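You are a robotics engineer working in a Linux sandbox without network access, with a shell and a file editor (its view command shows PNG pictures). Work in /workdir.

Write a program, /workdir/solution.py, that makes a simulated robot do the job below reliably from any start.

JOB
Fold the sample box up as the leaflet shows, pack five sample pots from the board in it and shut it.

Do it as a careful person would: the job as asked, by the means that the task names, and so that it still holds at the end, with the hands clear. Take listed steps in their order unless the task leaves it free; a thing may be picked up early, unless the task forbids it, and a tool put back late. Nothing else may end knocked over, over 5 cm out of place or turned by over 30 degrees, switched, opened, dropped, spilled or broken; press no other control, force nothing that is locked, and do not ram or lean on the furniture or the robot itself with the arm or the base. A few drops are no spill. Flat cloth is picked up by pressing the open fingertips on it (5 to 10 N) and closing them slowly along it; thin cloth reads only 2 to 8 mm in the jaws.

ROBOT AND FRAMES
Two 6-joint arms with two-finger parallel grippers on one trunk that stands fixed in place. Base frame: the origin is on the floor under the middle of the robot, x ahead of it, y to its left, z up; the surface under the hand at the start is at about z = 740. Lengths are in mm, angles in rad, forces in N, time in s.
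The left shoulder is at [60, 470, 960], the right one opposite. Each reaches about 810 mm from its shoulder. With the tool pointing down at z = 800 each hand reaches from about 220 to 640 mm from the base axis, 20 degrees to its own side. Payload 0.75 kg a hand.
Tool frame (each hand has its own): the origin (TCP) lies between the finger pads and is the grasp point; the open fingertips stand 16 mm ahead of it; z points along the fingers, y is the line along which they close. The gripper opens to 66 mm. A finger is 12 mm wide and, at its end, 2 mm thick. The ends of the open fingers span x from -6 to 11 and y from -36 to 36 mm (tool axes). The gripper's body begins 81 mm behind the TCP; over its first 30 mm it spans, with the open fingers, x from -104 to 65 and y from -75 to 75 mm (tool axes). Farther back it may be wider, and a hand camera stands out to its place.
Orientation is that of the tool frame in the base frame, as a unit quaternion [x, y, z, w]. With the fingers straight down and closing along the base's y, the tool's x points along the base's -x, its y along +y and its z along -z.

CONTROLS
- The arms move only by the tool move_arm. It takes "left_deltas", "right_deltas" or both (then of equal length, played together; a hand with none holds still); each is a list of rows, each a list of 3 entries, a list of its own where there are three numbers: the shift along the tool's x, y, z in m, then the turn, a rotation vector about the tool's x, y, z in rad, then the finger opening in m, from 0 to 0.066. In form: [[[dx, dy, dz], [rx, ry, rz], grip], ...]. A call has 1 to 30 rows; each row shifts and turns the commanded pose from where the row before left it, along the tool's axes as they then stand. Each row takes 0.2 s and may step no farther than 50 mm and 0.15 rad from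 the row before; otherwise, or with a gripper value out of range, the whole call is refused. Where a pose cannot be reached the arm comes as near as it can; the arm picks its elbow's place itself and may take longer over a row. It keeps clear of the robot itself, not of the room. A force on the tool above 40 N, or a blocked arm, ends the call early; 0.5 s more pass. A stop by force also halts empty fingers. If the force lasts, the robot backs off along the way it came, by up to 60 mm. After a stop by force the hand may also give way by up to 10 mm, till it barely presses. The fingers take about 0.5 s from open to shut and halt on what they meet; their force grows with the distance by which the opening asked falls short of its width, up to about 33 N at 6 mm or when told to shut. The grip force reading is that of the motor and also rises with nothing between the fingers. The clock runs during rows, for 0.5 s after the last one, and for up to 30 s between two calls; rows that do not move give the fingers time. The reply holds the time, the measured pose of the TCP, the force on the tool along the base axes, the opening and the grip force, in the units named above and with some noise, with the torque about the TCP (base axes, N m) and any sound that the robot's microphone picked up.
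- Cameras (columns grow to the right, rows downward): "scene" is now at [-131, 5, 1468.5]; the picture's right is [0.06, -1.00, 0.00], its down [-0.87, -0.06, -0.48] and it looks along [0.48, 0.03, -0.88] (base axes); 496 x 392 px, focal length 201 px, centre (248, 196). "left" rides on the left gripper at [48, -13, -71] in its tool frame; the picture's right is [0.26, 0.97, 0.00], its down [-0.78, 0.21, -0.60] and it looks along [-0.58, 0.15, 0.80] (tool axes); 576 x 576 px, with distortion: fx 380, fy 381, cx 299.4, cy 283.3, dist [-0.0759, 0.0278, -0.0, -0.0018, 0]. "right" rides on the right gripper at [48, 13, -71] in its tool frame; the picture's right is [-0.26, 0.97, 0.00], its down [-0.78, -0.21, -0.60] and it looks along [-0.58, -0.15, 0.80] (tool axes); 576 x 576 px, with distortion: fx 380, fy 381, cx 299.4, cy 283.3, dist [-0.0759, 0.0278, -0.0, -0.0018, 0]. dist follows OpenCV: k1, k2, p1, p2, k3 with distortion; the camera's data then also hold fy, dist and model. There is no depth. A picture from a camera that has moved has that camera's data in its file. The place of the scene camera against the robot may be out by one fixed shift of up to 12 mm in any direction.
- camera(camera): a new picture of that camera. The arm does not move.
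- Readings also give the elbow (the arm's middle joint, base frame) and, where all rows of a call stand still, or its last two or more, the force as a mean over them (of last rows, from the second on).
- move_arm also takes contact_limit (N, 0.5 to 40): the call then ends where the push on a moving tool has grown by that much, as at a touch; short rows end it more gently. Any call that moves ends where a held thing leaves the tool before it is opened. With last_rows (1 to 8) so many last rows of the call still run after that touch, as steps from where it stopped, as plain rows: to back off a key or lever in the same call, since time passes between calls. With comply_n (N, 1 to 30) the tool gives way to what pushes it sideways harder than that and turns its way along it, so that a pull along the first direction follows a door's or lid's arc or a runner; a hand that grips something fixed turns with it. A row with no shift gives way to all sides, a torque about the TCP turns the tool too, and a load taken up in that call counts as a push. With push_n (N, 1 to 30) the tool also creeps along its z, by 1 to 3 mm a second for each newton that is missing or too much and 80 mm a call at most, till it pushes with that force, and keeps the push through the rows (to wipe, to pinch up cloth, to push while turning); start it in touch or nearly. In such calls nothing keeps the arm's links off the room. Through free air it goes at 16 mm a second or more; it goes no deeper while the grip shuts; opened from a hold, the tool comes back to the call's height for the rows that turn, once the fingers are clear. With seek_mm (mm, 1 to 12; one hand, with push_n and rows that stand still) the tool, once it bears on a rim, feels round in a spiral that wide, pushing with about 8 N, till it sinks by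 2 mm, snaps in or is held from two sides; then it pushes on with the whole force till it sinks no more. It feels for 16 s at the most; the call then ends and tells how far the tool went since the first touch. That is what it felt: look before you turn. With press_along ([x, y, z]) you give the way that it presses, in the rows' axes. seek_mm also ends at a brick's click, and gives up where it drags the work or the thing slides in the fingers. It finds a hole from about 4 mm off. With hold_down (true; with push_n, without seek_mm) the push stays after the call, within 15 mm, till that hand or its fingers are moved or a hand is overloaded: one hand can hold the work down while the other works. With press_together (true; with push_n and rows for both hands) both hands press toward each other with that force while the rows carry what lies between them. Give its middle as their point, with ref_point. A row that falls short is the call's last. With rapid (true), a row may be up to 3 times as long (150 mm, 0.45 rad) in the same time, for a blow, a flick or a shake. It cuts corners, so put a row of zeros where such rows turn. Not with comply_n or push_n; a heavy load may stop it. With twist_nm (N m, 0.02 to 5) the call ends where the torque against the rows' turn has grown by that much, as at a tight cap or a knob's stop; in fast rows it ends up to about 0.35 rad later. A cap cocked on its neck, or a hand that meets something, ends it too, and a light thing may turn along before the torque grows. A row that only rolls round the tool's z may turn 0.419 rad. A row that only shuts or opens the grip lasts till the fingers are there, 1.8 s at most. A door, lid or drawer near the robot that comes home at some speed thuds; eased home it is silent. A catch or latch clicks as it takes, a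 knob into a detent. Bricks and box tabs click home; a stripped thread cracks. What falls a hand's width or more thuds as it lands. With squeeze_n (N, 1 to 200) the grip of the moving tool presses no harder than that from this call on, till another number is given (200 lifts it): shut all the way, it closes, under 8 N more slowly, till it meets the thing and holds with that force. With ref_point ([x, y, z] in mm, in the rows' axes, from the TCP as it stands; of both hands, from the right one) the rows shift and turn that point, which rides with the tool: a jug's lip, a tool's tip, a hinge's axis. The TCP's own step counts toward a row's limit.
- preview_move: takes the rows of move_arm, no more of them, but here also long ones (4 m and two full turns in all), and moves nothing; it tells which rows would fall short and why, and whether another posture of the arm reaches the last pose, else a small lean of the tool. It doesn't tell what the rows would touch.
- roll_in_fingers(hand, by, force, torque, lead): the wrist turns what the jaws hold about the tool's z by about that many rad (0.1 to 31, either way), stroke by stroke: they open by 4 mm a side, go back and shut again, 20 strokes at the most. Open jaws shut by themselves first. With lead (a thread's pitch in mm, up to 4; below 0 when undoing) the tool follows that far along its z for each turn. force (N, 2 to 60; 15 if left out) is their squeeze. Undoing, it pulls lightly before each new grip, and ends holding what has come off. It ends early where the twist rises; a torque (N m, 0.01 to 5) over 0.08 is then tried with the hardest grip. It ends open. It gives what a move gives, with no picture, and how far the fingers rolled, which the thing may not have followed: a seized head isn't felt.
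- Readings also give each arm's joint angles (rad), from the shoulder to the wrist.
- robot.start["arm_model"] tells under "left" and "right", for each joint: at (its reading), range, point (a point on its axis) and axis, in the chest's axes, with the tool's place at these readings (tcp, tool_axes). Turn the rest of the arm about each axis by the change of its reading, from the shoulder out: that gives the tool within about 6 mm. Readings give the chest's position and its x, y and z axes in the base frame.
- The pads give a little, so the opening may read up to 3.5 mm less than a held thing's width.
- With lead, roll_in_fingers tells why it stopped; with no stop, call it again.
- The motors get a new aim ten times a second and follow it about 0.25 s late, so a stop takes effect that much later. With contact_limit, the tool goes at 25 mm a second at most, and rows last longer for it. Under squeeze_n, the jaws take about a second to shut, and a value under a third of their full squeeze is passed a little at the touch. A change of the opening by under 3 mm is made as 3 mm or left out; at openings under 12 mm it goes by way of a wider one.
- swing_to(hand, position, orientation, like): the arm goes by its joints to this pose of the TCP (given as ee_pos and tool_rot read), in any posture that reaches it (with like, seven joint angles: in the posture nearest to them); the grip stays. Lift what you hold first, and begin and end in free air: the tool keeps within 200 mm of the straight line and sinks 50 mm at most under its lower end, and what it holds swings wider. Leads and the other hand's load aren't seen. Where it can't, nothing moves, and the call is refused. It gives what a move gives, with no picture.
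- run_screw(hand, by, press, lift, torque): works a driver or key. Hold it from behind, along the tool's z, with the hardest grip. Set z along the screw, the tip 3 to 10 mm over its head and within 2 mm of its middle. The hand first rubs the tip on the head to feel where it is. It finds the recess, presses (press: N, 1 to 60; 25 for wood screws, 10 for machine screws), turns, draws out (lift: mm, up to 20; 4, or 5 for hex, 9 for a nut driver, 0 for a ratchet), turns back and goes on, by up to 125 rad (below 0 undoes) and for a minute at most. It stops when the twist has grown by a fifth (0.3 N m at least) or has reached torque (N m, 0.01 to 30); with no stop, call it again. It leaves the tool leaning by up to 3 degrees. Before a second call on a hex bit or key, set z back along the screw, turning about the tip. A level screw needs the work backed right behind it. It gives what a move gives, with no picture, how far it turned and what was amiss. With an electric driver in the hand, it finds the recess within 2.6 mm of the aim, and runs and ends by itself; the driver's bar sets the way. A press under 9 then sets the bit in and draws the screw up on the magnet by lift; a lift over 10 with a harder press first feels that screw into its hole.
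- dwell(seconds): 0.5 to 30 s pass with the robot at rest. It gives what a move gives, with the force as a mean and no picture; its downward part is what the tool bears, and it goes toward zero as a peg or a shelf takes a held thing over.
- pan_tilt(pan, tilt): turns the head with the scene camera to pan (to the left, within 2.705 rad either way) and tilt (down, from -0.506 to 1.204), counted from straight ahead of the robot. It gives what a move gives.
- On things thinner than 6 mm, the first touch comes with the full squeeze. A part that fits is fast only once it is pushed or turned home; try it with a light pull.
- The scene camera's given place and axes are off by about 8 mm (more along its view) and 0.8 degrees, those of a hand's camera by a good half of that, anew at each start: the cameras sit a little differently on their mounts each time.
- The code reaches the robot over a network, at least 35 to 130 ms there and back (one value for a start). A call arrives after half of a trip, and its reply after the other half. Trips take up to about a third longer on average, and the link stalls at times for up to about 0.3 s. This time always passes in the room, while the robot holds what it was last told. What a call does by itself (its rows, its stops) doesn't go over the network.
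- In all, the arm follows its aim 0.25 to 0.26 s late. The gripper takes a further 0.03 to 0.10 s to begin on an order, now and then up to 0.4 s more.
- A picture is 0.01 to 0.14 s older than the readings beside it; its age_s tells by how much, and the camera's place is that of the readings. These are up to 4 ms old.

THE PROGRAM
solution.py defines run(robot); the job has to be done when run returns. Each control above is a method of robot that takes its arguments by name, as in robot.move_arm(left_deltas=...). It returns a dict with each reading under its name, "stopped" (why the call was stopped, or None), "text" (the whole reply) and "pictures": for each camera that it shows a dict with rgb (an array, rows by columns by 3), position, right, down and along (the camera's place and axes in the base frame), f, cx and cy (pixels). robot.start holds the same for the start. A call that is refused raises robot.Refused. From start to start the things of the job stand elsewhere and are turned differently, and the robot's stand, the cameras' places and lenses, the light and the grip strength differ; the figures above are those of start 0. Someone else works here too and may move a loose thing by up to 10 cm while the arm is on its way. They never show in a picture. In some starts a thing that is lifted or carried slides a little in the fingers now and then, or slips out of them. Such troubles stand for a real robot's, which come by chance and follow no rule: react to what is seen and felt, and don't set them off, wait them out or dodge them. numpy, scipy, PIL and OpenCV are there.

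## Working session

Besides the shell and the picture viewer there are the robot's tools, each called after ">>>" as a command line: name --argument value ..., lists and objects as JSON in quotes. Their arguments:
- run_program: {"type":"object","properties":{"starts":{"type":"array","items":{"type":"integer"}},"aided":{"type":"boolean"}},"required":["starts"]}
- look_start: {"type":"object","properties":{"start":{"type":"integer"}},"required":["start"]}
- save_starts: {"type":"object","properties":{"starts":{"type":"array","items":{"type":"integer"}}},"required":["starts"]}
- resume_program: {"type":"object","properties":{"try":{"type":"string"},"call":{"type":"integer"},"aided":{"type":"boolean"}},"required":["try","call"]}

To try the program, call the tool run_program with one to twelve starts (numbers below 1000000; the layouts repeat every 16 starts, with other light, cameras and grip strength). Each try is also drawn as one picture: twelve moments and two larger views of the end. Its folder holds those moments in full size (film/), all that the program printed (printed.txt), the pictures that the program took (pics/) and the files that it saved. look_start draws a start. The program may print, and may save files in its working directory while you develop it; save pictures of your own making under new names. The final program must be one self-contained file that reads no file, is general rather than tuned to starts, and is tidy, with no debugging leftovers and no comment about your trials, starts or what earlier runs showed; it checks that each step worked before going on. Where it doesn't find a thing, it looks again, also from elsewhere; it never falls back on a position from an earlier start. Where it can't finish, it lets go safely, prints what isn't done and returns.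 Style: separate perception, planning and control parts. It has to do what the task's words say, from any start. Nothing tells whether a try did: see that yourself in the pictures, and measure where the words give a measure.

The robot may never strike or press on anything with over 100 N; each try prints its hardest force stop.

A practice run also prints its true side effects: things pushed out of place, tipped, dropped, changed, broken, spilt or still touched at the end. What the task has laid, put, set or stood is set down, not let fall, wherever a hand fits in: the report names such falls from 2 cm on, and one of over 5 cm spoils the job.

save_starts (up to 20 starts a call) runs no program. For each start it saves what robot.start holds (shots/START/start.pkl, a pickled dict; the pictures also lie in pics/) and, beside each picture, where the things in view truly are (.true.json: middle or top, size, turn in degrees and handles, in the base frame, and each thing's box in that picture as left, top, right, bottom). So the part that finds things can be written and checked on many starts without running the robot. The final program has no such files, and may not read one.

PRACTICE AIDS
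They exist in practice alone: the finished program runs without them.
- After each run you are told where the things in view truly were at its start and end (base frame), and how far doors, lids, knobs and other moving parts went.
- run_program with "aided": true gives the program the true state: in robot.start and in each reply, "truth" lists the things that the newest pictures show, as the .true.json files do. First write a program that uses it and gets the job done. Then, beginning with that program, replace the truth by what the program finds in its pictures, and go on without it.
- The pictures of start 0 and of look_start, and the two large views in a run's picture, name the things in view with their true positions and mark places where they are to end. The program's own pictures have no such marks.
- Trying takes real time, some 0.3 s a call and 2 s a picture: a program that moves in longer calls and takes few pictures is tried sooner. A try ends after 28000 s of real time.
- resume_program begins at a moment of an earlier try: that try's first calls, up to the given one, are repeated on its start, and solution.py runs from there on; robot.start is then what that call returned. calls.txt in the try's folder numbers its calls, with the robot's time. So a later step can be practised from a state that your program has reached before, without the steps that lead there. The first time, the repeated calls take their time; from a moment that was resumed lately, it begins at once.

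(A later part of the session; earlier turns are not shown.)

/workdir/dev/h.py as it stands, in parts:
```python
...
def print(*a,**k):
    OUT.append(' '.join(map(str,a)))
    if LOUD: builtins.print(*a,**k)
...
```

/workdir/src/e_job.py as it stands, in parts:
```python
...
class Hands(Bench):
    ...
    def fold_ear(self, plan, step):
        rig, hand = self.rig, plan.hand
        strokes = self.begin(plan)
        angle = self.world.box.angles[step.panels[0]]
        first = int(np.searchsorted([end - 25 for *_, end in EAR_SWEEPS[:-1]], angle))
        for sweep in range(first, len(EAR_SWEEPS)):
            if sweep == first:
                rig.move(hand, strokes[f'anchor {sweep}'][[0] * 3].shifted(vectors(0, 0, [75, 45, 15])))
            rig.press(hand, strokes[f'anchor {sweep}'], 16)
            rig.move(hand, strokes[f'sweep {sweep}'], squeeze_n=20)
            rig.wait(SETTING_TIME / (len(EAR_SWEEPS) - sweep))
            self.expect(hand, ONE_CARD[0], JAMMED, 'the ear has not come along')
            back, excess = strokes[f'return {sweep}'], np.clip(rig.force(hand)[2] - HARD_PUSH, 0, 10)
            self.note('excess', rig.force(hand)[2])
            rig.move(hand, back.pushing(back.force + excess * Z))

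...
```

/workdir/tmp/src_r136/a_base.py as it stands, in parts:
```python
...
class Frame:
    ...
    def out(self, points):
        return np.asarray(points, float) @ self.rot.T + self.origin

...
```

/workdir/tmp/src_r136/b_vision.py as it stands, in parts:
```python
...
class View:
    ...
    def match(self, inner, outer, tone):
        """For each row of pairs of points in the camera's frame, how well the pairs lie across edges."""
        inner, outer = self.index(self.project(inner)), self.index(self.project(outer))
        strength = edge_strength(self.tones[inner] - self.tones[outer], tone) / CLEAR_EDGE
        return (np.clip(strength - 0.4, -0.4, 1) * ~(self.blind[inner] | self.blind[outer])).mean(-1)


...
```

```bash
cd /workdir && sed -n 700,1023p src/c_plan.py
```

```text
        return np.minimum(reach_at(ways, self.places), self.survey(body, self.places)[0] - 20)

    def work_room(self, box, way, places):
        """For each place, a guess at the room that the raised panels and the hand leave in a step."""
        rim = box.frame.into(swept(box, way.stages))
        wrists = way.outline.tcp - 90 * way.outline.rot[..., 2]
        return np.minimum(self.survey(thinned(rim, 20), places)[0] - BODY_MARGIN,
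                          self.survey(thinned(wrists, 30), places)[0] - 35)

    def survey(self, rim, places):
        """For each place, the mm from points of the box to the other things, and how far they overhang the table."""
        rooms, overhangs, layers = [], [], np.searchsorted(MAP_HEIGHTS, rim[:, 2])
        for some in np.array_split(places, len(places) // 4000 + 1):
            points = laid_out(rim, some)
            cells = np.clip(np.round((points - MAP_CORNER) / MAP_CELL).astype(int), 0, MAP_SIZE - 1)
            rooms.append(self.map[layers, cells[..., 0], cells[..., 1]].min(-1, initial=99))
            overhangs.append((np.abs(points - TABLE.frame.origin[:2]) - TABLE.half[:2]).max((1, 2), initial=-99))
        return np.concatenate(rooms), np.concatenate(overhangs)

    def explore(self):
        """Finds the ways. Where the box has too little room now, it may go only where it gets more."""
        leeway = place_gaps(self.places, self.places[self.start]) / 25 - 3
        free = np.all([room >= np.minimum(room[self.start] + leeway, 2) for room in (self.room, self.grip)], axis=0)
        nodes = np.arange(len(free)).reshape(self.shape)
        pairs = [(nodes[1:], nodes[:-1], 1), (nodes[:, 1:], nodes[:, :-1], 1), (nodes[1:, 1:], nodes[:-1, :-1], 1.4),
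                 (nodes[1:, :-1], nodes[:-1, 1:], 1.4), (nodes, np.roll(nodes, 1, axis=2), 1)]
        one, other, length = (np.concatenate([np.broadcast_to(pair[i], pair[0].shape).ravel() for pair in pairs])
                              for i in range(3))
        kept, tolls = free[one] & free[other], self.step * length * (self.toll[one] + self.toll[other]) / 2
        links = coo_matrix((tolls[kept], (one[kept], other[kept])), (len(free),) * 2)
        self.lengths, self.before = dijkstra(links, directed=False, indices=self.start, return_predecessors=True)

    def shun(self, place):
        self.toll += 40 * np.exp(-(place_gaps(self.places, place) / 40) ** 2)
        self.explore()

    def path_to(self, node):
        """Places from where the box is to one of the places, in as few straight legs as cost no more than that way."""
        nodes = [node]
        while nodes[0] != self.start:
            nodes.insert(0, self.before[nodes[0]])
        corners, scale = self.places[nodes], np.array([1, 1, YAW_TO_MM])
        corners[:, 2] = np.unwrap(corners[:, 2], period=360)
        path, first, tolls = [corners[:1]], 0, self.toll.reshape(self.shape)
        while first < len(nodes) - 1:
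            for last in range(len(nodes) - 1, first, -1):
                leg = ramp(corners[first] * scale, corners[last] * scale, 12) / scale
                cells = (leg - self.places[0]) * scale / self.step
                passed = map_coordinates(tolls, cells.T, order=1, mode='grid-wrap')
                allowed = self.toll[nodes[first + 1:last + 1]]
                if passed.max() <= allowed.max() + 0.5 and (passed - 1).sum() <= (allowed - 1).sum() + 2:
                    break
            path.append(leg)
            first = last
        return np.concatenate(path)


@functools.cache
def reach_table(ways):
    """The room that an arm has in the best of these ways, by distance and yaw of the box as seen from its shoulder."""
    places = grid(SHOULDER['left'][0] + REACH_RADII, SHOULDER['left'][1:2], REACH_YAWS)
    rots, origins = turn(2, places[:, 2:]), vectors(places[:, :1], places[:, 1:2], TABLE_Z)
    best = np.full(len(places), -40.0)
    for way in sorted(ways, key=lambda way: way.cost):
        marks, chosen = np.c_[way.outline.tcp, 200 * way.outline.rot.reshape(-1, 9)], [0]
        for _ in range(6):
            chosen.append(np.argmax(cdist(marks, marks[chosen]).min(-1)))
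        poses, open_ = way.outline[sorted(chosen)], best < AMPLE - way.cost
        joints = solve_arm('left', rotate(rots[open_], poses.tcp) + origins[open_], rots[open_] @ poses.rot)
        spare = np.where(np.ptp(joints[..., 3:], axis=1).max(-1) < 3.6, joint_room(joints).min(-1), -40)
        best[open_] = np.maximum(best[open_], np.minimum(spare, 2 * AMPLE) - way.cost)
    return best.reshape(len(REACH_RADII), -1)


def reach_at(ways, places, hands=HANDS):
    """A quick guess at the merit of the best plan for each of many places of the box."""
    best = np.full(len(places), -np.inf)
    for hand in hands:
        x, y = (places[:, :2] - SHOULDER[hand][:2]).T
        at = [(np.hypot(x, y) - REACH_RADII[0]) / np.diff(REACH_RADII)[0],
              (wrap(places[:, 2] - np.degrees(np.arctan2(y, x))) - REACH_YAWS[0]) / np.diff(REACH_YAWS)[0]]
        merit = map_coordinates(reach_table(ways), at, order=1, mode='nearest')
        if ways[0].held_on:
            spots = laid_out(hold_spots(ways[0]), places)
            merit = np.minimum(merit, HOLDER_REACH - np.linalg.norm(spots - SHOULDER[OTHER[hand]][:2], axis=-1).min(-1))
        if ways[0].partners:
            partner_merit = reach_at(ways[0].partners, places, [OTHER[hand]])
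            merit = np.min([merit, partner_merit, *(bracing_room(arm, places) for arm in HANDS)], axis=0)
        best = np.maximum(best, merit)
    return best


def supply_room(world, places):
    """What these places are worth for packing: the open lid should not stand between the box and the board."""
    x, y = (world.board[:2] - places[:, :2]).T
    return np.clip(AMPLE - (y * cosd(places[:, 2]) - x * sind(places[:, 2])) / 8, 1, AMPLE)


def best_station(floor, world, agenda, tries=60):
    """The place from which most of the coming steps can be done. The agenda lists groups of steps in their order."""
    def worth(merits):
        total, onward, merits = 0.0, True, iter(merits)
        for group in agenda:
            group = np.array([next(merits) for _ in group])
            total = total + onward * (np.clip(group / GOOD_ROOM, 0, 1) * (1 + np.clip(group, 0, AMPLE) / 100)).sum(0)
            onward = onward & (group >= GOOD_ROOM).all(0)
        return total

    steps, nodes = sum(agenda, []), np.flatnonzero(np.isfinite(floor.lengths))
    places = floor.places[nodes]
    tolls = floor.lengths[nodes] / 1500 + sum(np.maximum(1 - room[nodes] / PASSING_ROOM, 0)
                                              for room in (floor.room, floor.grip))
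    guesses, stages = [], itertools.accumulate((step.result for step in steps), Box.bent, initial=world.box)
    for step, box in zip(steps, stages):
        guesses.append(np.minimum(reach_at(step.ways(box), places), floor.work_room(box, step.ways(box)[0], places)))
    caps = [supply_room(world, places) if step.kind == 'pots' else np.full(len(places), np.inf) for step in steps]
    guesses = np.minimum(guesses, caps)
    hopes, best, best_worth = np.where(worth(guesses) > 0, worth(guesses) - tolls, -np.inf), None, -np.inf
    for attempt in range(tries):
        at = np.argmax(hopes)
        if hopes[at] <= best_worth + attempt / tries:
            break
        merits, there = np.full(len(steps), -1.0), world.at(places[at])
        for number, step in enumerate(steps):
            hoped = np.r_[merits[:number], guesses[number:, at]]
            if worth(hoped) > worth(np.r_[merits[:number], -1, hoped[number + 1:]]):
                plan = choose(step.ways(there.box), there, AMPLE - 5)
                merits[number] = np.clip(plan.merit, 0.5, caps[number][at]) if plan else -1
            there = there.bent(step.result)
        if worth(merits) > 0 and worth(merits) - tolls[at] > best_worth:
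            best, best_worth = nodes[at], worth(merits) - tolls[at]
        gaps = place_gaps(places, places[at])
        hopes -= (hopes[at] - worth(merits) + tolls[at]) * np.exp(-(gaps / 70) ** 2)
        hopes[gaps < 25] = -np.inf
    return best


def plan_slide(world, path, spent=()):
    """The hold with which the box can be moved farthest along a path, and the part of the path that it allows."""
    best, rots = (1, np.inf, None), turn(2, path[:, 2])
    for way, hand in itertools.product(sum(grip_ways(world.box), ()), HANDS):
        cost, held = way.cost + AMPLE * spent.count(way), way.strokes['hold'][-1].placed(way.frame)
        joints = solve_arm(hand, rotate(rots, held.tcp) + vectors(*path[:, :2].T, TABLE_Z), rots @ held.rot)
        spare = np.where(np.abs(np.diff(joints, axis=0, prepend=joints[:1])).max(-1) < 0.6, joint_room(joints), -1)
        if spare[:2].min() < 0 or not choose([way], world.at(path[0]), hands=[hand]):
            continue
        spare = np.minimum(spare, ball_room(Arm(hand, joints).balls(34.0), world.at(FAR_AWAY)))
        for count in range(np.argmax(np.r_[spare, -1] < 0), 1, -1):
            merit = min(spare[:count].min(), AMPLE) - cost
            if (count, merit) > best[:2] and choose([way], world.at(path[count - 1]), hands=[hand]):
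                best = (count, merit, Plan(way, hand, merit))
    return best[2], path[:best[0]]


def plan_station(world, agenda, snags=()):
    """A path to the best place for the coming steps, along which the box can be held all the way; or None."""
    floor = Floor(world)
    for snag in snags:
        floor.shun(snag)
    for _ in range(5):
        node = best_station(floor, world, agenda)
        if node is None:
            break
        path = rest = floor.path_to(node)
        while len(rest) > 1 and (count := len(plan_slide(world, rest)[1])) > 1:
            rest = rest[count - 1:]
        if len(rest) == 1:
            return path
        floor.shun(rest[:3][-1])
    return None


@dataclass
class Step:
    """A step of the job: the panels that it moves, the angles at which it leaves them, and the least that will do.

    The steps that it needs have to hold while it is done."""
    name: str
    kind: str
    panels: tuple
    result: dict
    least: dict
    needs: tuple = ()

    def method(self, box):
        """A flap that lies on the table has to be prised up before the box can be rocked by it."""
        return 'flap' if self.kind == 'rock' and box.rocked and box.angles['lid flap'] < 50 else self.kind

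    def ways(self, box):
        for_panel, method = {'flap': flap_ways, 'wall': wall_ways}, self.method(box)
        if method in for_panel:
            return for_panel[method](self.panels[0])
        if method == 'ear':
            return ear_ways(self.panels[0], box.angles[self.panels[0]] > 70)
        if method == 'back':
            return back_ways(lid_slope(box))
        if method == 'rock':
            return rock_ways(lid_slope(box), 11 * round(box.angles['lid flap'] / 11), self.result['base'] > 0)
        if method == 'lid':
            return lid_ways(box.angles['back wall'] + box.angles['lid'] > 78)
        return {'front': front_ways, 'pots': pack_ways}[method]()

    def doubts(self):
        """For each panel that has to be looked for if the step goes wrong, the most that its angle can then be."""
        return {name: min(self.result[name] + 45, 112) for name in self.panels if self.kind != 'lid'}

    def guesses(self):
        """The shapes of the box to choose from after the step. A lid that is not tucked in springs open."""
        if self.kind == 'lid':
            return *LID_OPEN, SHUT
        return POSTURES if set(self.panels) & set(LID) else ({},)

    def holds(self, box):
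        angles = {**box.angles, 'back crease': box.angles['base'] + box.angles['back wall']}
        return all(angles[name] >= least for name, least in self.least.items())


def flap_step(name, angle, needs=()):
    return Step(name, 'flap', (name,), {name: angle}, {name: angle - 15}, needs)


ON_ITS_LID = (Step('back wall', 'back', (*LID[:2], 'lid flap'), {**UPRIGHT, 'lid flap': 0.0}, {'back crease': 30}),
              Step('lid flap', 'rock', ('lid flap',), {**ROCKED, 'lid flap': 66.0}, {'base': 20, 'lid flap': 51}))
FOLDING = [[flap_step(name, 86.0) for name in SIDES],
           [Step(name, 'ear', (name,), {name: 86.0, PANELS[name].parent: 80.0}, {name: 84 if 'back' in name else 76})
            for name in PANELS if 'ear' in name],
           [Step(f'{name} upright', 'wall', (name,), {name: 85.0}, {name: 78}) for name in SIDES],
           [Step('front wall', 'front', ('front wall', 'inner wall'), ROLLED, dict.fromkeys(FRONT[:3], 78))],
           [ON_ITS_LID[0]], [replace(ON_ITS_LID[1], needs=ON_ITS_LID[:1])],
           [flap_step(name, 100.0, ON_ITS_LID) for name in LID if 'wing' in name],
           [Step('base down', 'rock', ('lid flap',), {**UPRIGHT, 'lid flap': 66.0}, {'back wall': 30}, ON_ITS_LID)]]
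PACKING = [[Step('pots', 'pots', (), {}, {})]]
CLOSING = [[Step('lid', 'lid', ('back wall', 'lid', 'lid flap'), SHUT, {'back wall': 80, 'lid': 80})]]


# ======================================================================================================================
# Planning: the pots
# ======================================================================================================================

POT_SPOTS = np.array([(-52, 27), (52, 27), (0, 0), (-52, -27), (52, -27)], float)
GRIP_HEADINGS, GRIP_LEANS = np.arange(-180, 180, 15.0), np.array([0.0, -12, 12, -24, 24, -34, 34])
GRIP_HEIGHT, HOVER, NEAR, RELEASE_GAP = 18.0, 80.0, 26.0, 49.0


@dataclass
class Carry:
    """A hand, the feet of a pot before and after it is carried, and the poses of the hand as seen from each."""
    hand: str
    start: np.ndarray
    goal: np.ndarray
    pick: Stroke
    place: Stroke
    merit: float


def pot_grips(gap):
    headings, leans = grid(GRIP_HEADINGS, GRIP_LEANS).T
    return Stroke.of_pads(GRIP_HEIGHT * Z, hand_rot(headings, 0, leans), gap)


@functools.cache
def pack_ways():
    """Ways for one hand to come over the corner spots, which tell whether the box can be packed where it stands."""
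    corners = vectors(*POT_SPOTS[POT_SPOTS.any(-1)].T, CARD + GRIP_HEIGHT + HOVER / 2)
    return tuple(Way({'over': Stroke.of_pads(corners, hand_rot(heading, 0, lean), RELEASE_GAP)}, cost=abs(lean) / 4)
                 for heading, lean in itertools.product(range(0, 360, 45), LEANS[:3]))


def rate_grips(hand, foot, gap, world):
    """The merit of each grip on a pot that stands here, by heading and lean."""
    grips = pot_grips(gap).shifted(foot)
    joints = solve_arm(hand, grips.tcp + np.linspace(0, HOVER, 3)[:, None, None] * Z, grips.rot)
    spare = np.where(np.ptp(joints, axis=0).max(-1) < 1, joint_room(joints).min(0), -1)
    reached = spare >= 0
    if reached.any():
        spare[reached] = np.minimum(spare[reached], ball_room(Arm(hand, joints[:, reached]).balls(gap), world).min(0))
    merit = np.where(spare >= 0, np.minimum(spare, AMPLE) - np.abs(joints[0, :, 5]), -np.inf)
    return merit.reshape(len(GRIP_HEADINGS), -1) - np.abs(GRIP_LEANS) / 4


def plan_carry(hand, world, start, goal):
    """The pot keeps upright if the hand leans alike at both ends."""
    world = world.without(start)
    picks, places = rate_grips(hand, start, FULL_GAP, world), rate_grips(hand, goal, RELEASE_GAP, world)
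    merits = np.minimum(picks.max(0), places.max(0))
    lean = int(np.argmax(merits))
    pick, place = (int(np.argmax(rated[:, lean])) * len(GRIP_LEANS) + lean for rated in (picks, places))
    return Carry(hand, start, goal, pot_grips(FULL_GAP)[pick], pot_grips(RELEASE_GAP)[place], merits[lean])


def free_stops(world):
    """Level places between the arms where a pot can be stood for a while, with nothing beside or over it."""
    def level(stop):
        return np.ptp([world.foot(*stop[:2] + 1.3 * POT_RADIUS * way)[2] for way in grid((-1, 1), (-1, 1))]) == 0

    solids, column = [*world.things()[1:], *world.box.solids().values()], vectors(0, 0, [10, 55, 100, 145])
    stops = [world.foot(x, y) for x, y in grid(np.arange(270, 600, 25.0), np.arange(-200, 250, 25.0))]
    return [stop for stop in stops
            if min(solid.distance(stop + column).min() for solid in solids) > 2.6 * POT_RADIUS and level(stop)]


def plan_packing(world):
    """The next carry: of a pot into the box, or else to a free place where the arm nearer to the box can take it."""
    def distance(hand, point):
        return np.linalg.norm(point[:2] - SHOULDER[hand][:2])

    free = [world.box.frame.out([*spot, CARD]) for spot in POT_SPOTS
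            if all(np.linalg.norm(spot - taken) > 2 * POT_RADIUS + 3 for taken in world.packed)]
    near, far = sorted(HANDS, key=lambda hand: distance(hand, world.box.frame.origin))
    pots, fallback = sorted(world.pots, key=lambda pot: distance(near, pot)), []
    for hand, pot in itertools.product((near, far), pots):
        for goal in sorted(free, key=lambda goal: -distance(OTHER[hand], goal)):
            fallback.append(plan_carry(hand, world, pot, goal))
            if fallback[-1].merit >= GOOD_ROOM:
                return fallback[-1]
    stops = sorted(free_stops(world) if pots else (), key=lambda stop: max(distance(hand, stop) for hand in HANDS))
    for stop in stops[:20]:
        onward = max((plan_carry(near, world, stop, goal).merit for goal in free), default=-np.inf)
        relay = plan_carry(far, world, pots[0], stop)
        fallback.append(replace(relay, merit=min(relay.merit, onward) - 2))
        if fallback[-1].merit >= GOOD_ROOM:
            break
    best = max(fallback, key=lambda carry: carry.merit, default=None)
    return best if best and np.isfinite(best.merit) else None
```

```bash
cd /workdir && grep -v "   fit" runs/137_start195/out.txt | cut -c1-200 | sed -n 150,230p; for r in 135 136 137; do for d in runs/${r}_start*; do echo -n "$d: "; grep -v "   fit" $d/out.txt | awk '/before back wall call/{f=1} f&&/rock|lifted|prised|flap is no/{printf "%s; ", $0} /== back wall|TROUBLE/{if(f){exit}}' | sed 's/| [-0-9,]* //g; s/  */ /g'; echo; done; done
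```

```text
  plan back wall left 11 0.0
== before back wall' call 484 t 1273 345,161,0 
   TROUBLE the box is not where it was | 345,161,0 
   found | 345,161,0 
  plan back wall left 11 0.0
== before back wall'' call 499 t 1309 345,161,0 
   the flap is no 0.0 | 346,164,0 
   TROUBLE the flap is not between the fingers | 346,164,0 
   found 28.0 13.0 33.0 0.0 28.0 13.0 | 341,161,0 
   station [345.6 146.9 -20.5] | 341,161,0 
   the wall is no 2.0 | 338,162,-1 
  plan back wall left 8 0.0
== before back wall''' call 540 t 1417 340,147,-20 
   the flap is no 2.1 | 341,150,-20 BW:14 LID:25 LF:22
   the flap has l 2.0 | 341,150,-20 BW:66 LID:40 LF:-15
   sunk | 341,150,-20 BW:20 LID:36 LF:-12
   left | 341,150,-20 BW:26 LF:3
   seen 41.1 0.0 0.0 | 341,148,-20 LID:20
== back wall' call 567 t 1486 341,148,-20 
  plan lid flap left 10 3.2
== before lid flap'''' call 567 t 1486 341,148,-20 
   entered | 341,148,-20 
   the flap is no 1.8 | 342,148,-20 LF:25
   the flap has l 1.8 | 339,135,-20 B:51 BW:-25 LID:14 LF:115
   sunk | 336,139,-21 LF:68
   left | 353,177,-18 B:14 BW:11 LF:59
   seen 65.4 | 353,179,-19 B:0 BW:29 LID:18
   TROUBLE the lid flap may not have stayed | 353,179,-19 
   found 63.0 0.0 40.0 0.0 | 353,179,-19 
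  plan lid flap left 20 0.0
== before lid flap''''' call 595 t 1556 353,179,-19 
   entered | 353,179,-19 
   the flap is no 2.0 | 355,184,-19 BW:27 LF:61
   the flap has l 2.0 | 350,169,-19 B:50 BW:-23 LID:13 LF:114
   sunk | 352,174,-19 LF:67
   left | 367,212,-18 B:14 BW:11 LF:60
   seen 58.2 | 330,164,-2 B:0 BW:28 LID:19
   TROUBLE the lid flap may not have stayed | 330,164,-2 
   found 72.0 0.0 40.0 0.0 | 330,164,-2 
   station [545.3 237.2  38.2] | 330,164,-2 
   the wall is no 1.8 | 326,164,-2 
  plan lid flap left 7 12.8
== before lid flap'''''' call 643 t 1686 541,236,38 
   entered | 541,236,38 
   the flap is no 1.8 | 536,249,39 LF:71
   the flap has l 2.0 | 544,236,39 B:54 BW:-27 LID:13 LF:116
   sunk | 538,234,38 B:51 BW:-24 LF:67
   left | 511,267,33 B:15 BW:9 LF:61
   seen 63.6 | 513,265,32 B:0 BW:31 LID:21
   TROUBLE the lid flap may not have stayed | 513,265,32 
   found 75.0 0.0 40.0 0.0 | 513,265,32 
  plan lid flap left 20 0.0
== before lid flap''''''' call 675 t 1766 513,265,32 
   entered | 513,265,32 
   the flap is no 2.0 | 517,266,33 BW:28 LF:69
   the flap has l 2.0 | 525,254,34 B:46 BW:-19 LID:13 LF:112
   sunk | 519,259,33 LF:65
   left | 501,289,34 B:16 BW:9 LF:60
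   seen 65.5 | 504,283,32 B:0 BW:32 LID:21
   TROUBLE the lid flap may not have stayed | 504,283,32 
   found 3.0 0.0 40.0 0.0 | 504,283,32 
   station [541.3  12.8  31.5] | 504,283,32 
   the wall is no 2.0 | 506,284,32 
  plan lid flap left 13 3.2
== before lid flap'''''''' call 720 t 1894 541,6,32 
   TROUBLE the box is not where it was | 541,6,32 
   found | 541,6,32 
  plan lid flap left 13 3.2
== before lid flap''''''''' call 733 t 1929 541,6,32 
   entered | 541,6,32 
   the flap is no 0.0 | 541,6,32 
   TROUBLE the flap is not between the fingers | 541,6,32 
Traceback (most recent call last):
  File "solution.py", line 2622, in fold_rock
    self.bend(plan.hand, strokes)
    ~~~~~~~~~^^^^^^^^^^^^^^^^^^^^
  File "solution.py", line 2627, in bend
    self.expect(hand, *ONE_CARD, 'the flap is not between the fingers')
    ~~~~~~~~~~~^^^^^^^^^^^^^^^^^^^^^^^^^^^^^^^^^^^^^^^^^^^^^^^^^^^^^^^^
  File "solution.py", line 2482, in expect
    raise Trouble(complaint)
runs/135_start147:  rock 5.5 -4.1 -235.0 23.9 LF:48; prised LF:22; lifted BW:12 LID:11 LF:25; the flap is no 1.9 LF:21; 
runs/135_start148:  rock 1.2 -3.0 -184.0 25.4 LF:45; prised LF:20; lifted BW:12 LID:10 LF:23; the flap is no 2.1 ; 
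runs/135_start149:  rock 5.5 -4.0 -245.0 22.6 LF:48; prised LF:23; lifted BW:12 LID:11 LF:25; the flap is no 1.9 LF:21; 
runs/135_start150:  rock 0.2 -3.2 -54.0 25.1 LF:43; prised LF:20; lifted BW:12 LID:10 LF:22; the flap is no 1.8 ; 
runs/135_start153:  rock 1.4 -3.7 136.0 26.7 LF:44; prised LF:20; lifted BW:12 LID:10 LF:23; the flap is no 1.9 ; 
runs/135_start154:  rock 4.3 -3.8 -80.0 25.2 LF:48; prised LF:22; lifted BW:12 LID:11 LF:24; the flap is no 2.0 LF:21; 
runs/135_start156:  rock 4.9 -4.5 163.0 25.3 LF:46; prised LF:22; lifted LID:10 LF:23; the flap is no 1.9 ; 
runs/135_start158:  rock 4.0 -3.6 -196.0 24.5 LF:46; prised LF:22; lifted BW:12 LID:11 LF:24; the flap is no 2.1 BW:14 LF:20; 
runs/135_start159:  rock 2.8 -3.4 -218.0 24.4 LF:46; prised LF:21; lifted BW:12 LID:10 LF:24; the flap is no 1.9 ; 
runs/135_start160:  rock 1.6 -3.5 -225.0 23.6 LF:44; prised LF:20; lifted BW:13 LID:11 LF:23; the flap is no 2.0 ; 
runs/135_start171:  rock 3.3 -3.5 -123.0 28.1 LF:46; prised LF:22; lifted LID:10 LF:24; the flap is no 1.9 ; 
runs/135_start173:  rock 3.6 -3.7 -274.0 24.8 LF:46; prised LF:21; lifted LID:11 LF:23; the flap is no 2.0 ; 
runs/136_start148:  rock 0.3 -3.9 -112.0 25.5 LF:43; prised LF:19; lifted BW:11 LID:10 LF:22; the flap is no 1.8 ; 
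runs/136_start171:  rock 6.6 -4.5 -137.0 23.8 LF:48; prised LF:23; lifted BW:13 LID:11 LF:24; the flap is no 1.9 LF:23; 
runs/136_start177:  rock 0.8 -3.6 -75.0 25.7 LF:44; prised LF:20; lifted LID:10 LF:23; the flap is no 1.9 LF:21; 
runs/136_start178:  rock 4.5 -4.2 -248.0 24.0 LF:47; prised LF:22; lifted BW:12 LID:10 LF:25; the flap is no 2.0 BW:14 LF:21; 
runs/136_start183:  rock 1.8 -3.2 -6.0 27.0 LF:45; prised LF:20; lifted BW:12 LID:10 LF:23; the flap is no 1.9 ; 
runs/136_start184:  rock 3.6 -3.3 -168.0 23.9 LF:47; prised LF:22; lifted LID:11 LF:24; the flap is no 1.9 LF:22; 
runs/136_start185:  rock 2.6 -3.4 -187.0 22.3 LF:46; prised LF:21; lifted BW:12 LID:11 LF:24; the flap is no 1.9 LF:22; 
runs/136_start188:  rock 3.2 -3.6 164.0 26.2 LF:46; prised LF:21; lifted LID:10 LF:24; the flap is no 2.0 LF:22; 
runs/136_start189:  rock 5.1 -3.9 -130.0 26.9 LF:48; prised LF:22; lifted LID:11 LF:24; the flap is no 2.1 LF:22; 
runs/136_start190:  rock 5.0 -4.5 -187.0 24.3 LF:47; prised LF:22; lifted BW:12 LID:11 LF:24; the flap is no 2.2 LF:22; 
runs/136_start191:  rock -0.4 -2.6 -151.0 24.6 LF:43; prised LF:20; lifted BW:12 LID:10 LF:22; the flap is no 2.0 ; 
runs/136_start192:  rock 3.4 -3.6 -246.0 23.8 LF:46; prised LF:22; lifted BW:12 LID:11 LF:23; the flap is no 1.9 LF:21; 
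runs/137_start185:  rock -0.2 -2.6 -144.0 26.0 LF:44; prised LF:20; lifted LID:11 LF:23; the flap is no 1.9 ; 
runs/137_start191:  rock 1.6 -3.1 -220.0 23.6 LF:45; prised LF:21; lifted BW:12 LID:10 LF:23; the flap is no 1.8 ; 
runs/137_start193:  rock 0.4 -3.0 -121.0 28.3 LF:44; prised LF:20; lifted BW:12 LID:11 LF:22; the flap is no 1.8 ; 
runs/137_start194:  rock 1.4 -3.1 -195.0 25.4 LF:44; prised LF:20; lifted BW:12 LID:11 LF:23; the flap is no 1.9 BW:14 LF:21; 
runs/137_start195:  rock 7.7 -4.9 -107.0 26.8 LF:50; rock -0.4 -6.6 -107.0 24.7 LF:72; rock -8.0 -6.3 -107.0 25.1 LF:87; prised LF:47; lifted BW:10 LID:10 LF:59; the flap is no 6.0 LF:50; 
runs/137_start196:  rock 3.8 -3.8 -98.0 24.3 LF:47; prised LF:22; lifted BW:12 LID:11; the flap is no 1.9 BW:14 LF:20; 
runs/137_start197:  rock 6.7 -4.7 -258.0 21.3 LF:49; prised LF:23; lifted BW:12 LID:11 LF:28; the flap is no 2.1 LF:22; 
runs/137_start198:  rock 3.0 -3.5 257.0 33.0 LF:46; prised LF:21; lifted BW:12 LID:11 LF:24; the flap is no 1.9 LF:22; 
runs/137_start199:  rock 3.8 -6.8 53.0 26.7 ; rock -0.7 -2.6 53.0 26.9 LF:43; prised LF:19; lifted BW:12 LID:10 LF:22; the flap is no 1.9 ; 
runs/137_start200:  rock -0.2 -2.6 -166.0 25.4 LID:-0 LF:43; prised LF:19; lifted BW:16 LID:7; the flap is no 2.1 LF:21; 
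runs/137_start201:  rock 2.1 -3.2 52.0 28.3 LF:46; prised LF:21; lifted BW:12 LID:10 LF:24; the flap is no 1.9 LF:22; 
runs/137_start202: 
```

```bash
cd /workdir && cat > tmp/lift.py <<'EOF'
import glob,re,sys,collections
rows=collections.defaultdict(list)
for d in sorted(glob.glob('runs/1[23]?_start*')):
    try: L=[l for l in open(d+'/out.txt') if not l.startswith('   fit')]
    except: continue
    step=None;ang={};n=0
    for l in L:
        m=re.match(r"== before (.*?)'* call",l)
        if m: step=m.group(1);n=0
        if '|' in l or l.startswith('=='):
            prev=dict(ang)
            for k,v in re.findall(r'(\w+):(-?\d+)',l): ang[k]=int(v)
        m=re.match(r'   rock (\S+) (\S+) (\S+) (\S+)',l)
        if m and step:
            key={'left side':'LS','right side':'RS','front wall':'IW','back wall':'LF','left lid wing':'LLW','right lid wing':'RLW','lid flap':'LF'}.get(step)
            a=ang.get(key,0)+(ang.get('WT',0) if key=='IW' else 0); p=prev.get(key,0)+(prev.get('WT',0) if key=='IW' else 0)
            if p<15: rows[re.sub('left |right ','',step)].append((float(m.group(1)),-float(m.group(2)),a,d[5:]))
            n+=1
for k,r in rows.items():
    ok=[x for x in r if x[2]>=35];bad=[x for x in r if x[2]<35]
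    print(k,len(ok),len(bad))
    print('  ok worst',sorted([(round(x[1]-0.27*max(x[0],0),1),x[0],x[1],x[2]) for x in ok])[-6:])
    print('  bad',sorted([(round(x[1]-0.27*max(x[0],0),1),x[0],x[1],x[2]) for x in bad]))
EOF
python tmp/lift.py; for d in runs/1[23]?_start*; do grep -v "   fit" $d/out.txt 2>/dev/null| awk -v d=$d '/== before .* ear'"'"' call/{f=1; printf "%s %s %s %s: ", d,$3,$4,prev; next} f&&/ear has no|seen|TROUBLE/{printf "%s; ", $0} f&&/seen|TROUBLE/{f=0; print ""} /found/{prev=$2}' | sed 's/| [-0-9,]* //g; s/  */ /g; s/the ear has no/g/g'; done
```

```text
front wall 52 1
  ok worst [(4.9, -0.9, 4.9, 45), (5.0, -1.0, 5.0, 46), (5.1, 1.3, 5.5, 46), (5.3, 0.4, 5.4, 45), (6.0, -2.6, 6.0, 61), (6.6, -1.9, 6.6, 44)]
  bad [(8.4, -0.2, 8.4, 6)]
back wall 47 3
  ok worst [(3.1, 1.6, 3.5, 44), (3.1, 5.0, 4.5, 47), (3.2, 4.9, 4.5, 46), (3.3, 1.4, 3.7, 44), (3.4, 0.8, 3.6, 44), (3.8, 0.3, 3.9, 43)]
  bad [(5.8, 3.8, 6.8, 0), (8.2, 2.7, 8.9, 0), (8.3, 2.4, 8.9, 0)]
lid wing 83 14
  ok worst [(4.3, -2.2, 4.3, 60), (4.3, -1.3, 4.3, 42), (4.3, -0.5, 4.3, 57), (4.5, 0.4, 4.6, 43), (4.6, 2.7, 5.3, 44), (5.2, 0.4, 5.3, 42)]
  bad [(3.9, 5.8, 5.5, 0), (4.6, 3.1, 5.4, 14), (5.7, -2.7, 5.7, 4), (5.7, 2.4, 6.3, 19), (5.8, -2.3, 5.8, 2), (5.9, -2.2, 5.9, 0), (6.4, 3.1, 7.2, 12), (6.5, 2.9, 7.3, 14), (6.8, 2.4, 7.4, 14), (7.1, 2.5, 7.8, 3), (8.5, -1.0, 8.5, 0), (8.7, 2.3, 9.3, 0), (8.8, 2.9, 9.6, 0), (9.0, -1.6, 9.0, 4)]
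side 96 4
  ok worst [(4.7, 0.3, 4.8, 45), (4.8, -0.9, 4.8, 45), (4.8, -0.5, 4.8, 44), (4.9, -1.6, 4.9, 43), (6.1, -1.7, 6.1, 42), (6.7, -0.6, 6.7, 43)]
  bad [(6.5, 0.0, 6.5, 0), (7.3, -2.4, 7.3, 14), (8.8, 0.0, 8.8, 11), (9.1, -1.3, 9.1, 8)]
runs/131_start147 right front 24.0: g 2.2 RS:87 RFE:51; g 2.6 RFE:96; g 3.3 RFE:128; seen 77.4 RS:84 RFE:76; 
runs/131_start157 left front 54.0: g 2.1 LFE:109; g 2.5 LFE:147; seen 86.2 LFE:87; 
runs/131_start158 right front 75.0: g 2.1 RFE:104; g 2.1 RFE:140; seen 85.1 RS:77 RFE:83; 
runs/136_start185 right front 69.0: g 1.9 RFE:102; g 2.6 RFE:133; seen 85.5 RFE:78; 
runs/137_start191 left back 51.0: g 2.0 LS:83 LBE:104; g 3.2 LS:79 LBE:140; seen 83.1 LS:77 LBE:82; 
runs/137_start196 left back 81.0: g 0.8 LBE:105; TROUBLE gt come along ; 
runs/137_start198 left front 30.0: g 1.9 LS:87 LFE:53; g 2.2 LS:89 LFE:101; g 2.2 LS:85 LFE:139; seen 83.8 LS:81 LFE:82; 
runs/137_start202 right front 75.0: g 0.8 RS:73 RFE:104; TROUBLE gt come along ; 
```

```bash
cd /workdir && cat dev/h.py && ls -t dev | head && for f in $(ls -t dev | head -4 | grep -v full | grep -v '^h.py'); do echo "--- $f"; cat dev/$f; done; ls runs/137_start195; sed -n 305,335p runs/137_start195/calls.txt | cut -c1-150
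```

```text
# ---- development harness ----
import pickle,glob,io,time,os,traceback
np.set_printoptions(precision=1,suppress=True,linewidth=220)
G=globals()
import builtins,sys
OUT=[]
def print(*a,**k):
    OUT.append(' '.join(map(str,a)))
    if LOUD: builtins.print(*a,**k)
LOUD=False
def fail():
    t=traceback.format_exc(limit=-3);OUT.append(t);builtins.print(' | '.join(l.strip() for l in t.split('\n') if l.strip().startswith(('File','<','T','V','I','K','A','N')))[-400:])
class Pk(pickle.Pickler):
    def persistent_id(s,o):
        if isinstance(o,type) and G.get(o.__name__) is o and o.__module__==Trouble.__module__: return o.__name__
        if isinstance(o,Spy): return 'ROBOT'
class Up(pickle.Unpickler):
    robot=None
    def persistent_load(s,n): return s.robot if n=='ROBOT' else G[n]
def dumps(o): f=io.BytesIO();Pk(f).dump(o);return f.getvalue()
def loads(b,robot=None): u=Up(io.BytesIO(b));u.robot=robot;return u.load()
def ab(k): return ''.join(w[0] for w in k.split()).upper() if k!='lid' else 'LID'
class Spy:
    def __init__(s,robot):
        s.r,s.Refused,s.start,s.truth,s.n=robot,robot.Refused,robot.start,{},0;s.log=[];s.take(robot.start)
    def take(s,r):
        pots=[t for t in r.get('truth') or [] if t['name']=='sample pot' and 'centre' in t]
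        if pots: s.truth['pots']=pots
        for t in r.get('truth') or []: s.truth[t['name'].replace('sample box ','')]=t
        s.time=r.get('time',getattr(s,'time',0));s.last=r
    def __getattr__(s,k):
        f=getattr(s.r,k)
        def g(**kw):
            r=f(**kw);s.n+=1;s.take(r)
            s.log.append(f"{s.n} {k} "+' '.join(f"{h[0]} {np.round(r[h+'_ee_pos'],1)} F{np.round(r[h+'_ft_force'])} g{r[h+'_finger_gap']}" for h in HANDS if h+'_deltas' in kw)+f" {len(kw.get('left_deltas',kw.get('right_deltas',[])))}")
            if r.get('stopped') and 'left the tool' not in r['stopped']: print('\n'.join('      '+l for l in s.log[-3:]))
            if r.get('stopped'): print('   STOP',s.n,k,r['stopped'][:90])
            snd=[l for l in r.get('text','').split('\n') if re.search('click|sound|hear|thud|crack|microph',l)]
            if snd: print('   SOUND',s.n,snd,[k for k in r if re.search('sound|hear|mic',k)])
            if 'short' in r.get('text',''): print('   SHORT',s.n,[l for l in r['text'].split('\n') if 'short' in l][0][:160])
            return r
        return g
    def box(s):
        t=s.truth['sample box'];A={n:s.truth.get(n,{}).get('now',0.) for n in PANELS};tip=np.degrees(np.arcsin(np.clip((t['centre'][2]-741.5)/74,0,1)));tip*=tip>2.5 and A['back wall']>10
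        A['base']=tip;A['back wall']-=tip;back=74*(1-cosd(tip));return Box(t['centre'][0]+back*sind(t['yaw']),t['centre'][1]-back*cosd(t['yaw']),t['yaw'],A)
LAST={}
def show(b,z=None):
    ch={k:a for k,a in b.angles.items() if abs(a-LAST.get(k,0))>1.5};LAST.update(ch)
    return f"{b.x:.0f},{b.y:.0f},{b.yaw:.0f} "+(f'^{z-741:.0f} ' if z and z>743 else '')+' '.join(f'{ab(k)}:{a:.0f}' for k,a in ch.items())
class Dev(Job):
    snags=[];cheat=False;quiet=False;film=();false_alarm=False
    def __init__(s,robot,prev=None):
        s.spy=Spy(robot);s.marks={};s.looks=[];s.stage=None;s.extra={}
        if not robot.start.get('time',1)>0: Job.__init__(s,s.spy)
        else:
            for f in sorted(glob.glob('/workdir/runs/*/marks.pkl'))[::-1]:
                s.marks=pickle.load(open(f,'rb'))
                if any(abs(v[0]-robot.start['time'])<.35 for v in s.marks.values()): print(f);break
            else: raise Trouble('no mark')
            s.stage=min(list(s.marks)[::-1],key=lambda k:abs(s.marks[k][0]-robot.start['time']));t,s.spy.n,b=s.marks[s.stage]
            print('resume',s.stage,t,robot.start['time']);st,T=loads(b,s.spy);s.__dict__.update(st);s.world.box.angles={'base':0.,**s.world.box.angles};s.spy.truth={**T,**s.spy.truth}
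            s.marks={k:v for k,v in s.marks.items() if v[0]<=t}
    def state(s): return {k:v for k,v in s.__dict__.items() if k not in('spy','marks','looks','stage')}
    def mark(s,name):
        while name in s.marks: name+="'"
        r=s.rig.reading;s.rig.reading={k:v for k,v in r.items() if k!='pictures'}
        s.marks[name]=(s.spy.time,s.spy.n,dumps((s.state(),s.spy.truth)));s.rig.reading=r
        print(f'== {name} call {s.spy.n} t {s.spy.time:.0f}',show(s.spy.box()) if 'sample box' in s.spy.truth else '')
    def do(s,name,f,*a):
        if name in s.marks: return
        f(*a);s.mark(name)
    def note(s,tag,*v):
        if not s.quiet: print('  ',tag,*[x if isinstance(x,str) else np.round(x,1) for x in v],'|',show(s.spy.box()) if 'sample box' in s.spy.truth else '')
    def tip(s,tag,hand,side=0):
        F=s.spy.box().frame;p=s.rig.pose(hand,side);s.note(f'{tag} {hand[0]}',F.into(p.tip[0]),s.rig.force(hand)@F.rot,s.rig.gap(hand))
    def trace(s,tag,hand,stroke,parts=1,**kw):
        for rows in np.array_split(np.arange(len(stroke)),parts):
            part=stroke[rows];s.rig.move(hand,part,**kw);F=s.world.box.frame
            s.note(tag,F.into(part.tip[-1]).round(),'err',(s.rig.locate(hand,part)-part.tip[-1])@F.rot,'F',(s.rig.force(hand)@F.rot).round(),s.rig.gap(hand))
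            if s.film: s.spy.camera(camera=hand);print('      ',' '.join(f'{ab(k)} {s.spy.box().frame.into(s.spy.truth[k]["centre"]).round()}' for k in s.film))
    def sight(s,view,box,reach=0,sweep=0,in_doubt=(),held=()):
        aided='sample box' in s.spy.truth
        if view is not getattr(Dev,'lastview',None): Dev.lastview=view;s.looks.append(dumps(dict(n=s.spy.n,world=s.world,reach=reach,in_doubt=in_doubt,truth=s.spy.box() if aided else None,views=[packview(view)])))
        b,share=Job.sight(s,view,box,reach,sweep,in_doubt,held)
        if aided:
            t=s.spy.box();d=b.place-t.place;d[2]=wrap(d[2])
            print('   fit',s.spy.n,view.camera[0],reach,f'{share:.2f}',d,' '.join(f'{ab(k)}:{a-t.angles[k]:+.0f}' for k,a in b.angles.items() if abs(a-t.angles[k])>6))
        else: print('   fit',s.spy.n,view.camera[0],reach,f'{share:.2f}',b.place)
        return b,share
    def mark_before(s,plan,step):
        print('  plan',step.name,plan.hand,round(plan.merit),plan.way.cost);s.mark('before '+step.name)
    def carry(s,plan):
        print('  carry',plan.hand,plan.start.round(),plan.goal.round(),round(plan.merit),'lean',np.degrees(np.arccos(-plan.pick.rot[0,2,2])).round())
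        Job.carry(s,plan);s.mark('pot')
    def work(s):
        if s.world is None: s.survey();s.mark('survey')
        s.fold(FOLDING,PACKING+CLOSING)
        if 'pots' not in s.done: s.pack()
        s.fold(CLOSING)
    def save(s):
        open('out.txt','w').write('\n'.join(OUT)+'\n');open('log.txt','w').write('\n'.join(s.spy.log));pickle.dump(s.marks,open('marks.pkl','wb'));pickle.dump(s.looks,open('looks.pkl','wb'))
def packview(v):
    d=dict(v.__dict__);d['tones']=cv2.imencode('.jpg',np.clip(np.exp(v.tones)-10,0,255).round().astype(np.uint8),[1,97,cv2.IMWRITE_JPEG_SAMPLING_FACTOR,cv2.IMWRITE_JPEG_SAMPLING_FACTOR_444])[1];d['blind']=np.packbits(v.blind);return d
def unpackview(d):
    v=View.__new__(View);v.__dict__.update(d);v.tones=np.log(cv2.imdecode(d['tones'],1).astype(np.float32)+10);v.blind=np.unpackbits(d['blind'])[:v.tones[...,0].size].reshape(v.tones.shape[:2])>0;return v
m1.py
l7.py
h.py
l9.py
l8.py
l5.py
l4.py
l3.py
x16.py
x15.py
--- m1.py
MOST_TROUBLES=2
class D2(Dev):
    def move_box(s,a): pass
    def prise(s,plan,strokes,angle,slack=LOST_EDGE):
        if angle<15:
            for _ in range(3): s.pump(plan,*(strokes[f'{n} 0'] for n in ('pinch','rock','ease')))
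def run(robot):
    j=D2(robot);t=time.time()
    try:
        if 'lid' in j.stage: j.fold(CLOSING)
        else: j.fold(FOLDING[:4],FOLDING[4:])
    except Exception: fail()
    finally:
        builtins.print('\n'.join(l[:130] for l in OUT if '  fit' not in l)[-1500:],f'{time.time()-t:.0f}s');j.save()
--- l7.py
MOST_TROUBLES=3
def run(robot):
    j=Dev(robot);t=time.time()
    try: j.fold(FOLDING,PACKING+CLOSING)
    except Exception: fail()
    finally:
        builtins.print(len(j.done),'done',j.troubles,'troubles',j.left_undone()[:1],f'{time.time()-t:.0f}s');j.save()
--- l9.py
class Dev7(Dev):
  def fold_wing(self, plan, step):
        rig, hand = self.rig, plan.hand
        strokes = self.begin(plan)
        rig.move(hand, strokes['descend'])
        if 'around' in strokes:
            self.bend(hand, strokes)
            rig.move(hand, strokes['around'])
        P=strokes['push'];rig.move(hand,P[:6])
        for i in range(6,len(P)):
            self.trace('push',hand,P[[i]]);self.spy.camera(camera=hand);t=self.spy.box();C=t.panel_frames()['lid']@PANELS[step.name].frame
            print('     in lid',C.into(rig.locate(hand,P[[i]])),[t.angles[n] for n in LID])
        raise KeyboardInterrupt
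def run(robot):
    j=Dev7(robot);t=time.time()
    try: j.fold(FOLDING,PACKING+CLOSING)
    except BaseException: fail()
    finally: j.save()
calls.txt
film
film.png
log.txt
looks.pkl
marks.pkl
out.txt
pics
printed.txt
solution.py
305 804.0 s move_arm
306 805.1 s dwell
307 805.1 s camera
308 810.3 s move_arm
309 811.1 s swing_to
310 817.4 s move_arm
311 818.2 s swing_to
312 819.3 s dwell
313 819.4 s camera
314 820.5 s move_arm
315 821.9 s move_arm
316 822.9 s move_arm
317 825.0 s move_arm
318 826.4 s move_arm
319 827.4 s move_arm
320 828.5 s move_arm
321 830.9 s move_arm
322 835.1 s move_arm
323 837.1 s dwell
324 839.9 s move_arm
325 842.3 s move_arm
326 846.4 s move_arm
327 848.5 s dwell
328 851.3 s move_arm
329 853.6 s move_arm
330 857.8 s move_arm
331 859.9 s dwell
332 862.6 s move_arm
333 868.4 s move_arm
334 871.1 s move_arm
335 874.9 s move_arm
```

```bash
cd /workdir && for s in 185 191 193 196 198 199 200 201; do echo "#### $s"; grep -v "   fit" runs/137_start$s/out.txt | grep -B3 -A1 -E "TROUBLE|STOP" | cut -c1-150; done | head -190
```

```text
#### 185
   the ear has no 4.9 | 424,158,-136 RS:74 RFE:139
   excess 28.9 | 424,158,-136 
   seen 83.4 | 429,148,-135 RFE:82
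   TROUBLE the right front ear may not have stayed | 429,148,-135 
   found 81.0 | 429,148,-135 
#### 191
   survey 0.9 0.3 | 381,261,-51 
== survey call 37 t 106 381,261,-51 
   station [286.4 471.3 -50.9] | 381,261,-51 
   TROUBLE the box has not followed the hand | 319,427,-49 
   found | 319,427,-49 
--
      216 move_arm l [294.2 357.8 760.4] F[ 0. -0.  4.] g65.7 4
      217 move_arm l [294.1 357.8 760.2] F[ 5. -3. 15.] g65.9 2
      218 move_arm l [318.9 361.2 758.3] F[-2.  2.  6.] g2.7 17
   STOP 218 move_arm stopped in row 16 (left hand): the force on the tool passed its limit at 40 N (the reading
   TROUBLE the left hand was stopped: stopped in row 16 (left hand): the force on the tool passed its limit at 40 N (the readings are from after the s
   found 51.0 | 423,351,45 LS:81 LBE:51
--
   the ear has no 3.2 | 430,336,38 LS:79 LBE:140
   excess 28.9 | 430,336,38 
   seen 83.1 | 435,328,39 LS:77 LBE:82
   TROUBLE the left back ear may not have stayed | 435,328,39 
   found 84.0 | 435,328,39 
#### 193
   the ear has no 2.8 | 341,195,-95 RS:79 RBE:144
   excess 10.0 | 341,195,-95 
   seen 86.3 | 333,193,-95 RS:77 RBE:85
   TROUBLE the right back ear may not have stayed | 333,193,-95 
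   found 87.0 | 333,193,-95 
--
  carry right [ 277. -218.  749.] [417.  66. 743.] 12 lean 24.0
   pot [-4.6  1.6  0. ] | 419,69,0 
   again | 419,69,0 
   TROUBLE a pot has moved | 419,69,0 
   found | 419,69,0 
#### 196
   the ear has no 5.1 | 432,157,59 LS:75 LBE:142
   excess 24.8 | 432,157,59 
   seen 83.3 | 437,152,59 LBE:83
   TROUBLE the left back ear may not have stayed | 437,152,59 
   found 81.0 | 437,152,59 
  plan left back ear left 20 0.0
== before left back ear' call 207 t 519 437,152,59 
   the ear has no 0.8 | 436,151,59 LBE:105
   TROUBLE the ear has not come along | 436,151,59 
   found 84.0 | 440,147,59 LS:73 LBE:84
#### 198
   the ear has no 4.1 | 416,336,-77 RS:76 RFE:137
   excess 30.6 | 416,336,-77 
   seen 83.0 | 429,333,-76 RFE:80
   TROUBLE the right front ear may not have stayed | 429,333,-76 
   found 81.0 | 429,333,-76 
--
      204 move_arm l [300.5 360.1 758.6] F[-10.   6.  34.] g1.9 13
      205 dwell  0
      206 move_arm l [301.7 358.5 758.9] F[ 1. -1.  2.] g8.4 22
   STOP 206 move_arm stopped in row 3 (left hand): the force on the tool passed its limit at 40 N (the readings
   TROUBLE the left hand was stopped: stopped in row 3 (left hand): the force on the tool passed its limit at 40 N (the readings are from after the st
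   found 30.0 | 423,317,-77 LS:85 LFE:29
#### 199
   the ear has no 3.4 | 408,274,-97 RS:78 RBE:145
   excess 8.8 | 408,274,-97 
   seen 86.9 | 394,267,-97 RBE:85
   TROUBLE the right back ear may not have stayed | 394,267,-97 
   found 87.0 | 394,267,-97 
#### 200
   the ear has no 4.2 | 440,206,-127 RS:76 RFE:138
   excess 29.8 | 440,206,-127 
   seen 82.7 | 446,196,-126 RFE:81
   TROUBLE the right front ear may not have stayed | 446,196,-126 
   found 81.0 | 446,196,-126 
--
   the inner wall 2.5 | 346,184,142 FW:18 WT:103 IW:6
   rolled | 346,183,142 RS:91 RFE:92 FW:91 WT:98 IW:45 LFE:92
   the inner wall 24.1 | 345,183,142 RFE:90 FW:89 WT:92 IW:68 LFE:90
   TROUBLE the inner wall has not come down | 345,183,142 
   found 44.0 56.0 | 352,187,144 RS:84 RFE:82 FW:51 WT:58 IW:34 BW:4 LFE:85
--
      337 move_arm l [446.8 284.8 820.4] F[1. 0. 1.] g65.9 4
      338 move_arm l [408.5 234.6 807.7] F[5. 5. 9.] g22.0 30
      339 move_arm l [408.5 237.8 809. ] F[-1.  1.  4.] g35.0 17
   STOP 339 move_arm stopped in row 11 (left hand): the force on the tool passed its limit at 42 N (the reading
   TROUBLE the left hand was stopped: stopped in row 11 (left hand): the force on the tool passed its limit at 42 N (the readings are from after the s
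   found 52.0 44.0 | 352,182,144 RFE:83 FW:52 WT:60 IW:34 LFE:85
--
== before front wall'' call 360 t 941 352,182,144 
   rolled | 353,183,144 RS:89 RFE:92 FW:90 WT:91 IW:54 LFE:93
   the inner wall 19.2 | 352,183,144 RFE:90 FW:89 WT:80 IW:86 LFE:90
   TROUBLE the inner wall has not come down | 352,183,144 
   found 48.0 60.0 | 350,182,144 RS:84 RFE:83 FW:52 WT:60 IW:43 LFE:85
--
== before front wall''' call 394 t 1046 350,182,144 
   rolled | 350,181,143 RFE:92 FW:90 WT:81 IW:62 LS:89 LFE:92
   the inner wall 17.2 | 349,181,143 RS:88 RFE:90 FW:89 WT:76 IW:93 LFE:90
   TROUBLE the inner wall has not come down | 349,181,143 
   found 56.0 56.0 | 346,179,143 RS:84 RFE:83 FW:52 WT:60 IW:49 LS:85 LFE:85
--
   lowered [-2.   1.6 -2.7] 2.0 | 358,120,3 
   the pot is not 39.6 | 358,120,3 
   lowered [ 0.   1.4 -1.7] 4.4 | 358,120,3 
   TROUBLE the box is not where it was | 358,120,3 
   found | 358,120,3 
#### 201
   the wall is no 2.1 | 418,146,-132 LS:79
   station [ 428.9  341.5 -131.8] | 418,159,-132 LS:85
   the wall is no 1.9 | 418,158,-132 LS:80
   TROUBLE the right back ear cannot be reached | 434,337,-131 LS:85
   found | 434,337,-131 
--
  carry left [269.  -0. 740.] [351. 161. 743.] 18 lean 0.0
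   pot [-1.9  2.2  0. ] | 353,159,-31 
   again | 353,159,-31 
   TROUBLE a pot has moved | 353,159,-31 
   found | 353,159,-31 
```

```bash
cd /workdir && for d in runs/13[1-7]_start*; do grep -v "   fit" $d/out.txt 2>/dev/null| awk '/== before/{s=$3" "$4} /the flap is no/{print s, $5}' ; done | sed "s/'//g; s/left //; s/right //" | sort | uniq -c | awk '{k=$2" "$3; if(NF==3){k=$2; v=$3}else v=$4; a[k]=a[k]" "v"x"$1} END{for(k in a) print k":"a[k]}'
```

```text
side: 1.8x6 1.9x21 2.0x15 2.1x7 2.2x14 2.3x2 2.4x1 2.5x2 2.7x2 2.9x3 3.0x2 3.2x1 3.4x2 3.5x2 3.6x2 3.8x2 4.1x1 4.2x2 4.3x2 4.5x1 4.6x1 4.8x1 4.9x1 5.0x2 5.7x1
base down: 1.8x5 1.9x18 2.0x7 2.1x6 2.2x4 2.5x1
back wall: 0.0x4 1.8x6 1.9x26 2.0x8 2.1x6 2.2x1 4.9x1 6.0x1 notx4
lid: 1.7x1 1.8x5 1.9x17 2.0x9 2.1x7 2.2x12 2.3x2 2.5x1 2.6x1 2.7x4 3.0x2 3.1x2 3.4x2 3.7x1 3.8x5 3.9x1 4.0x3 4.2x1 4.3x1 4.6x4 4.9x1
lid flap: 0.0x2 1.8x22 1.9x19 2.0x17 2.1x8 2.2x2 isx1 notx3
```

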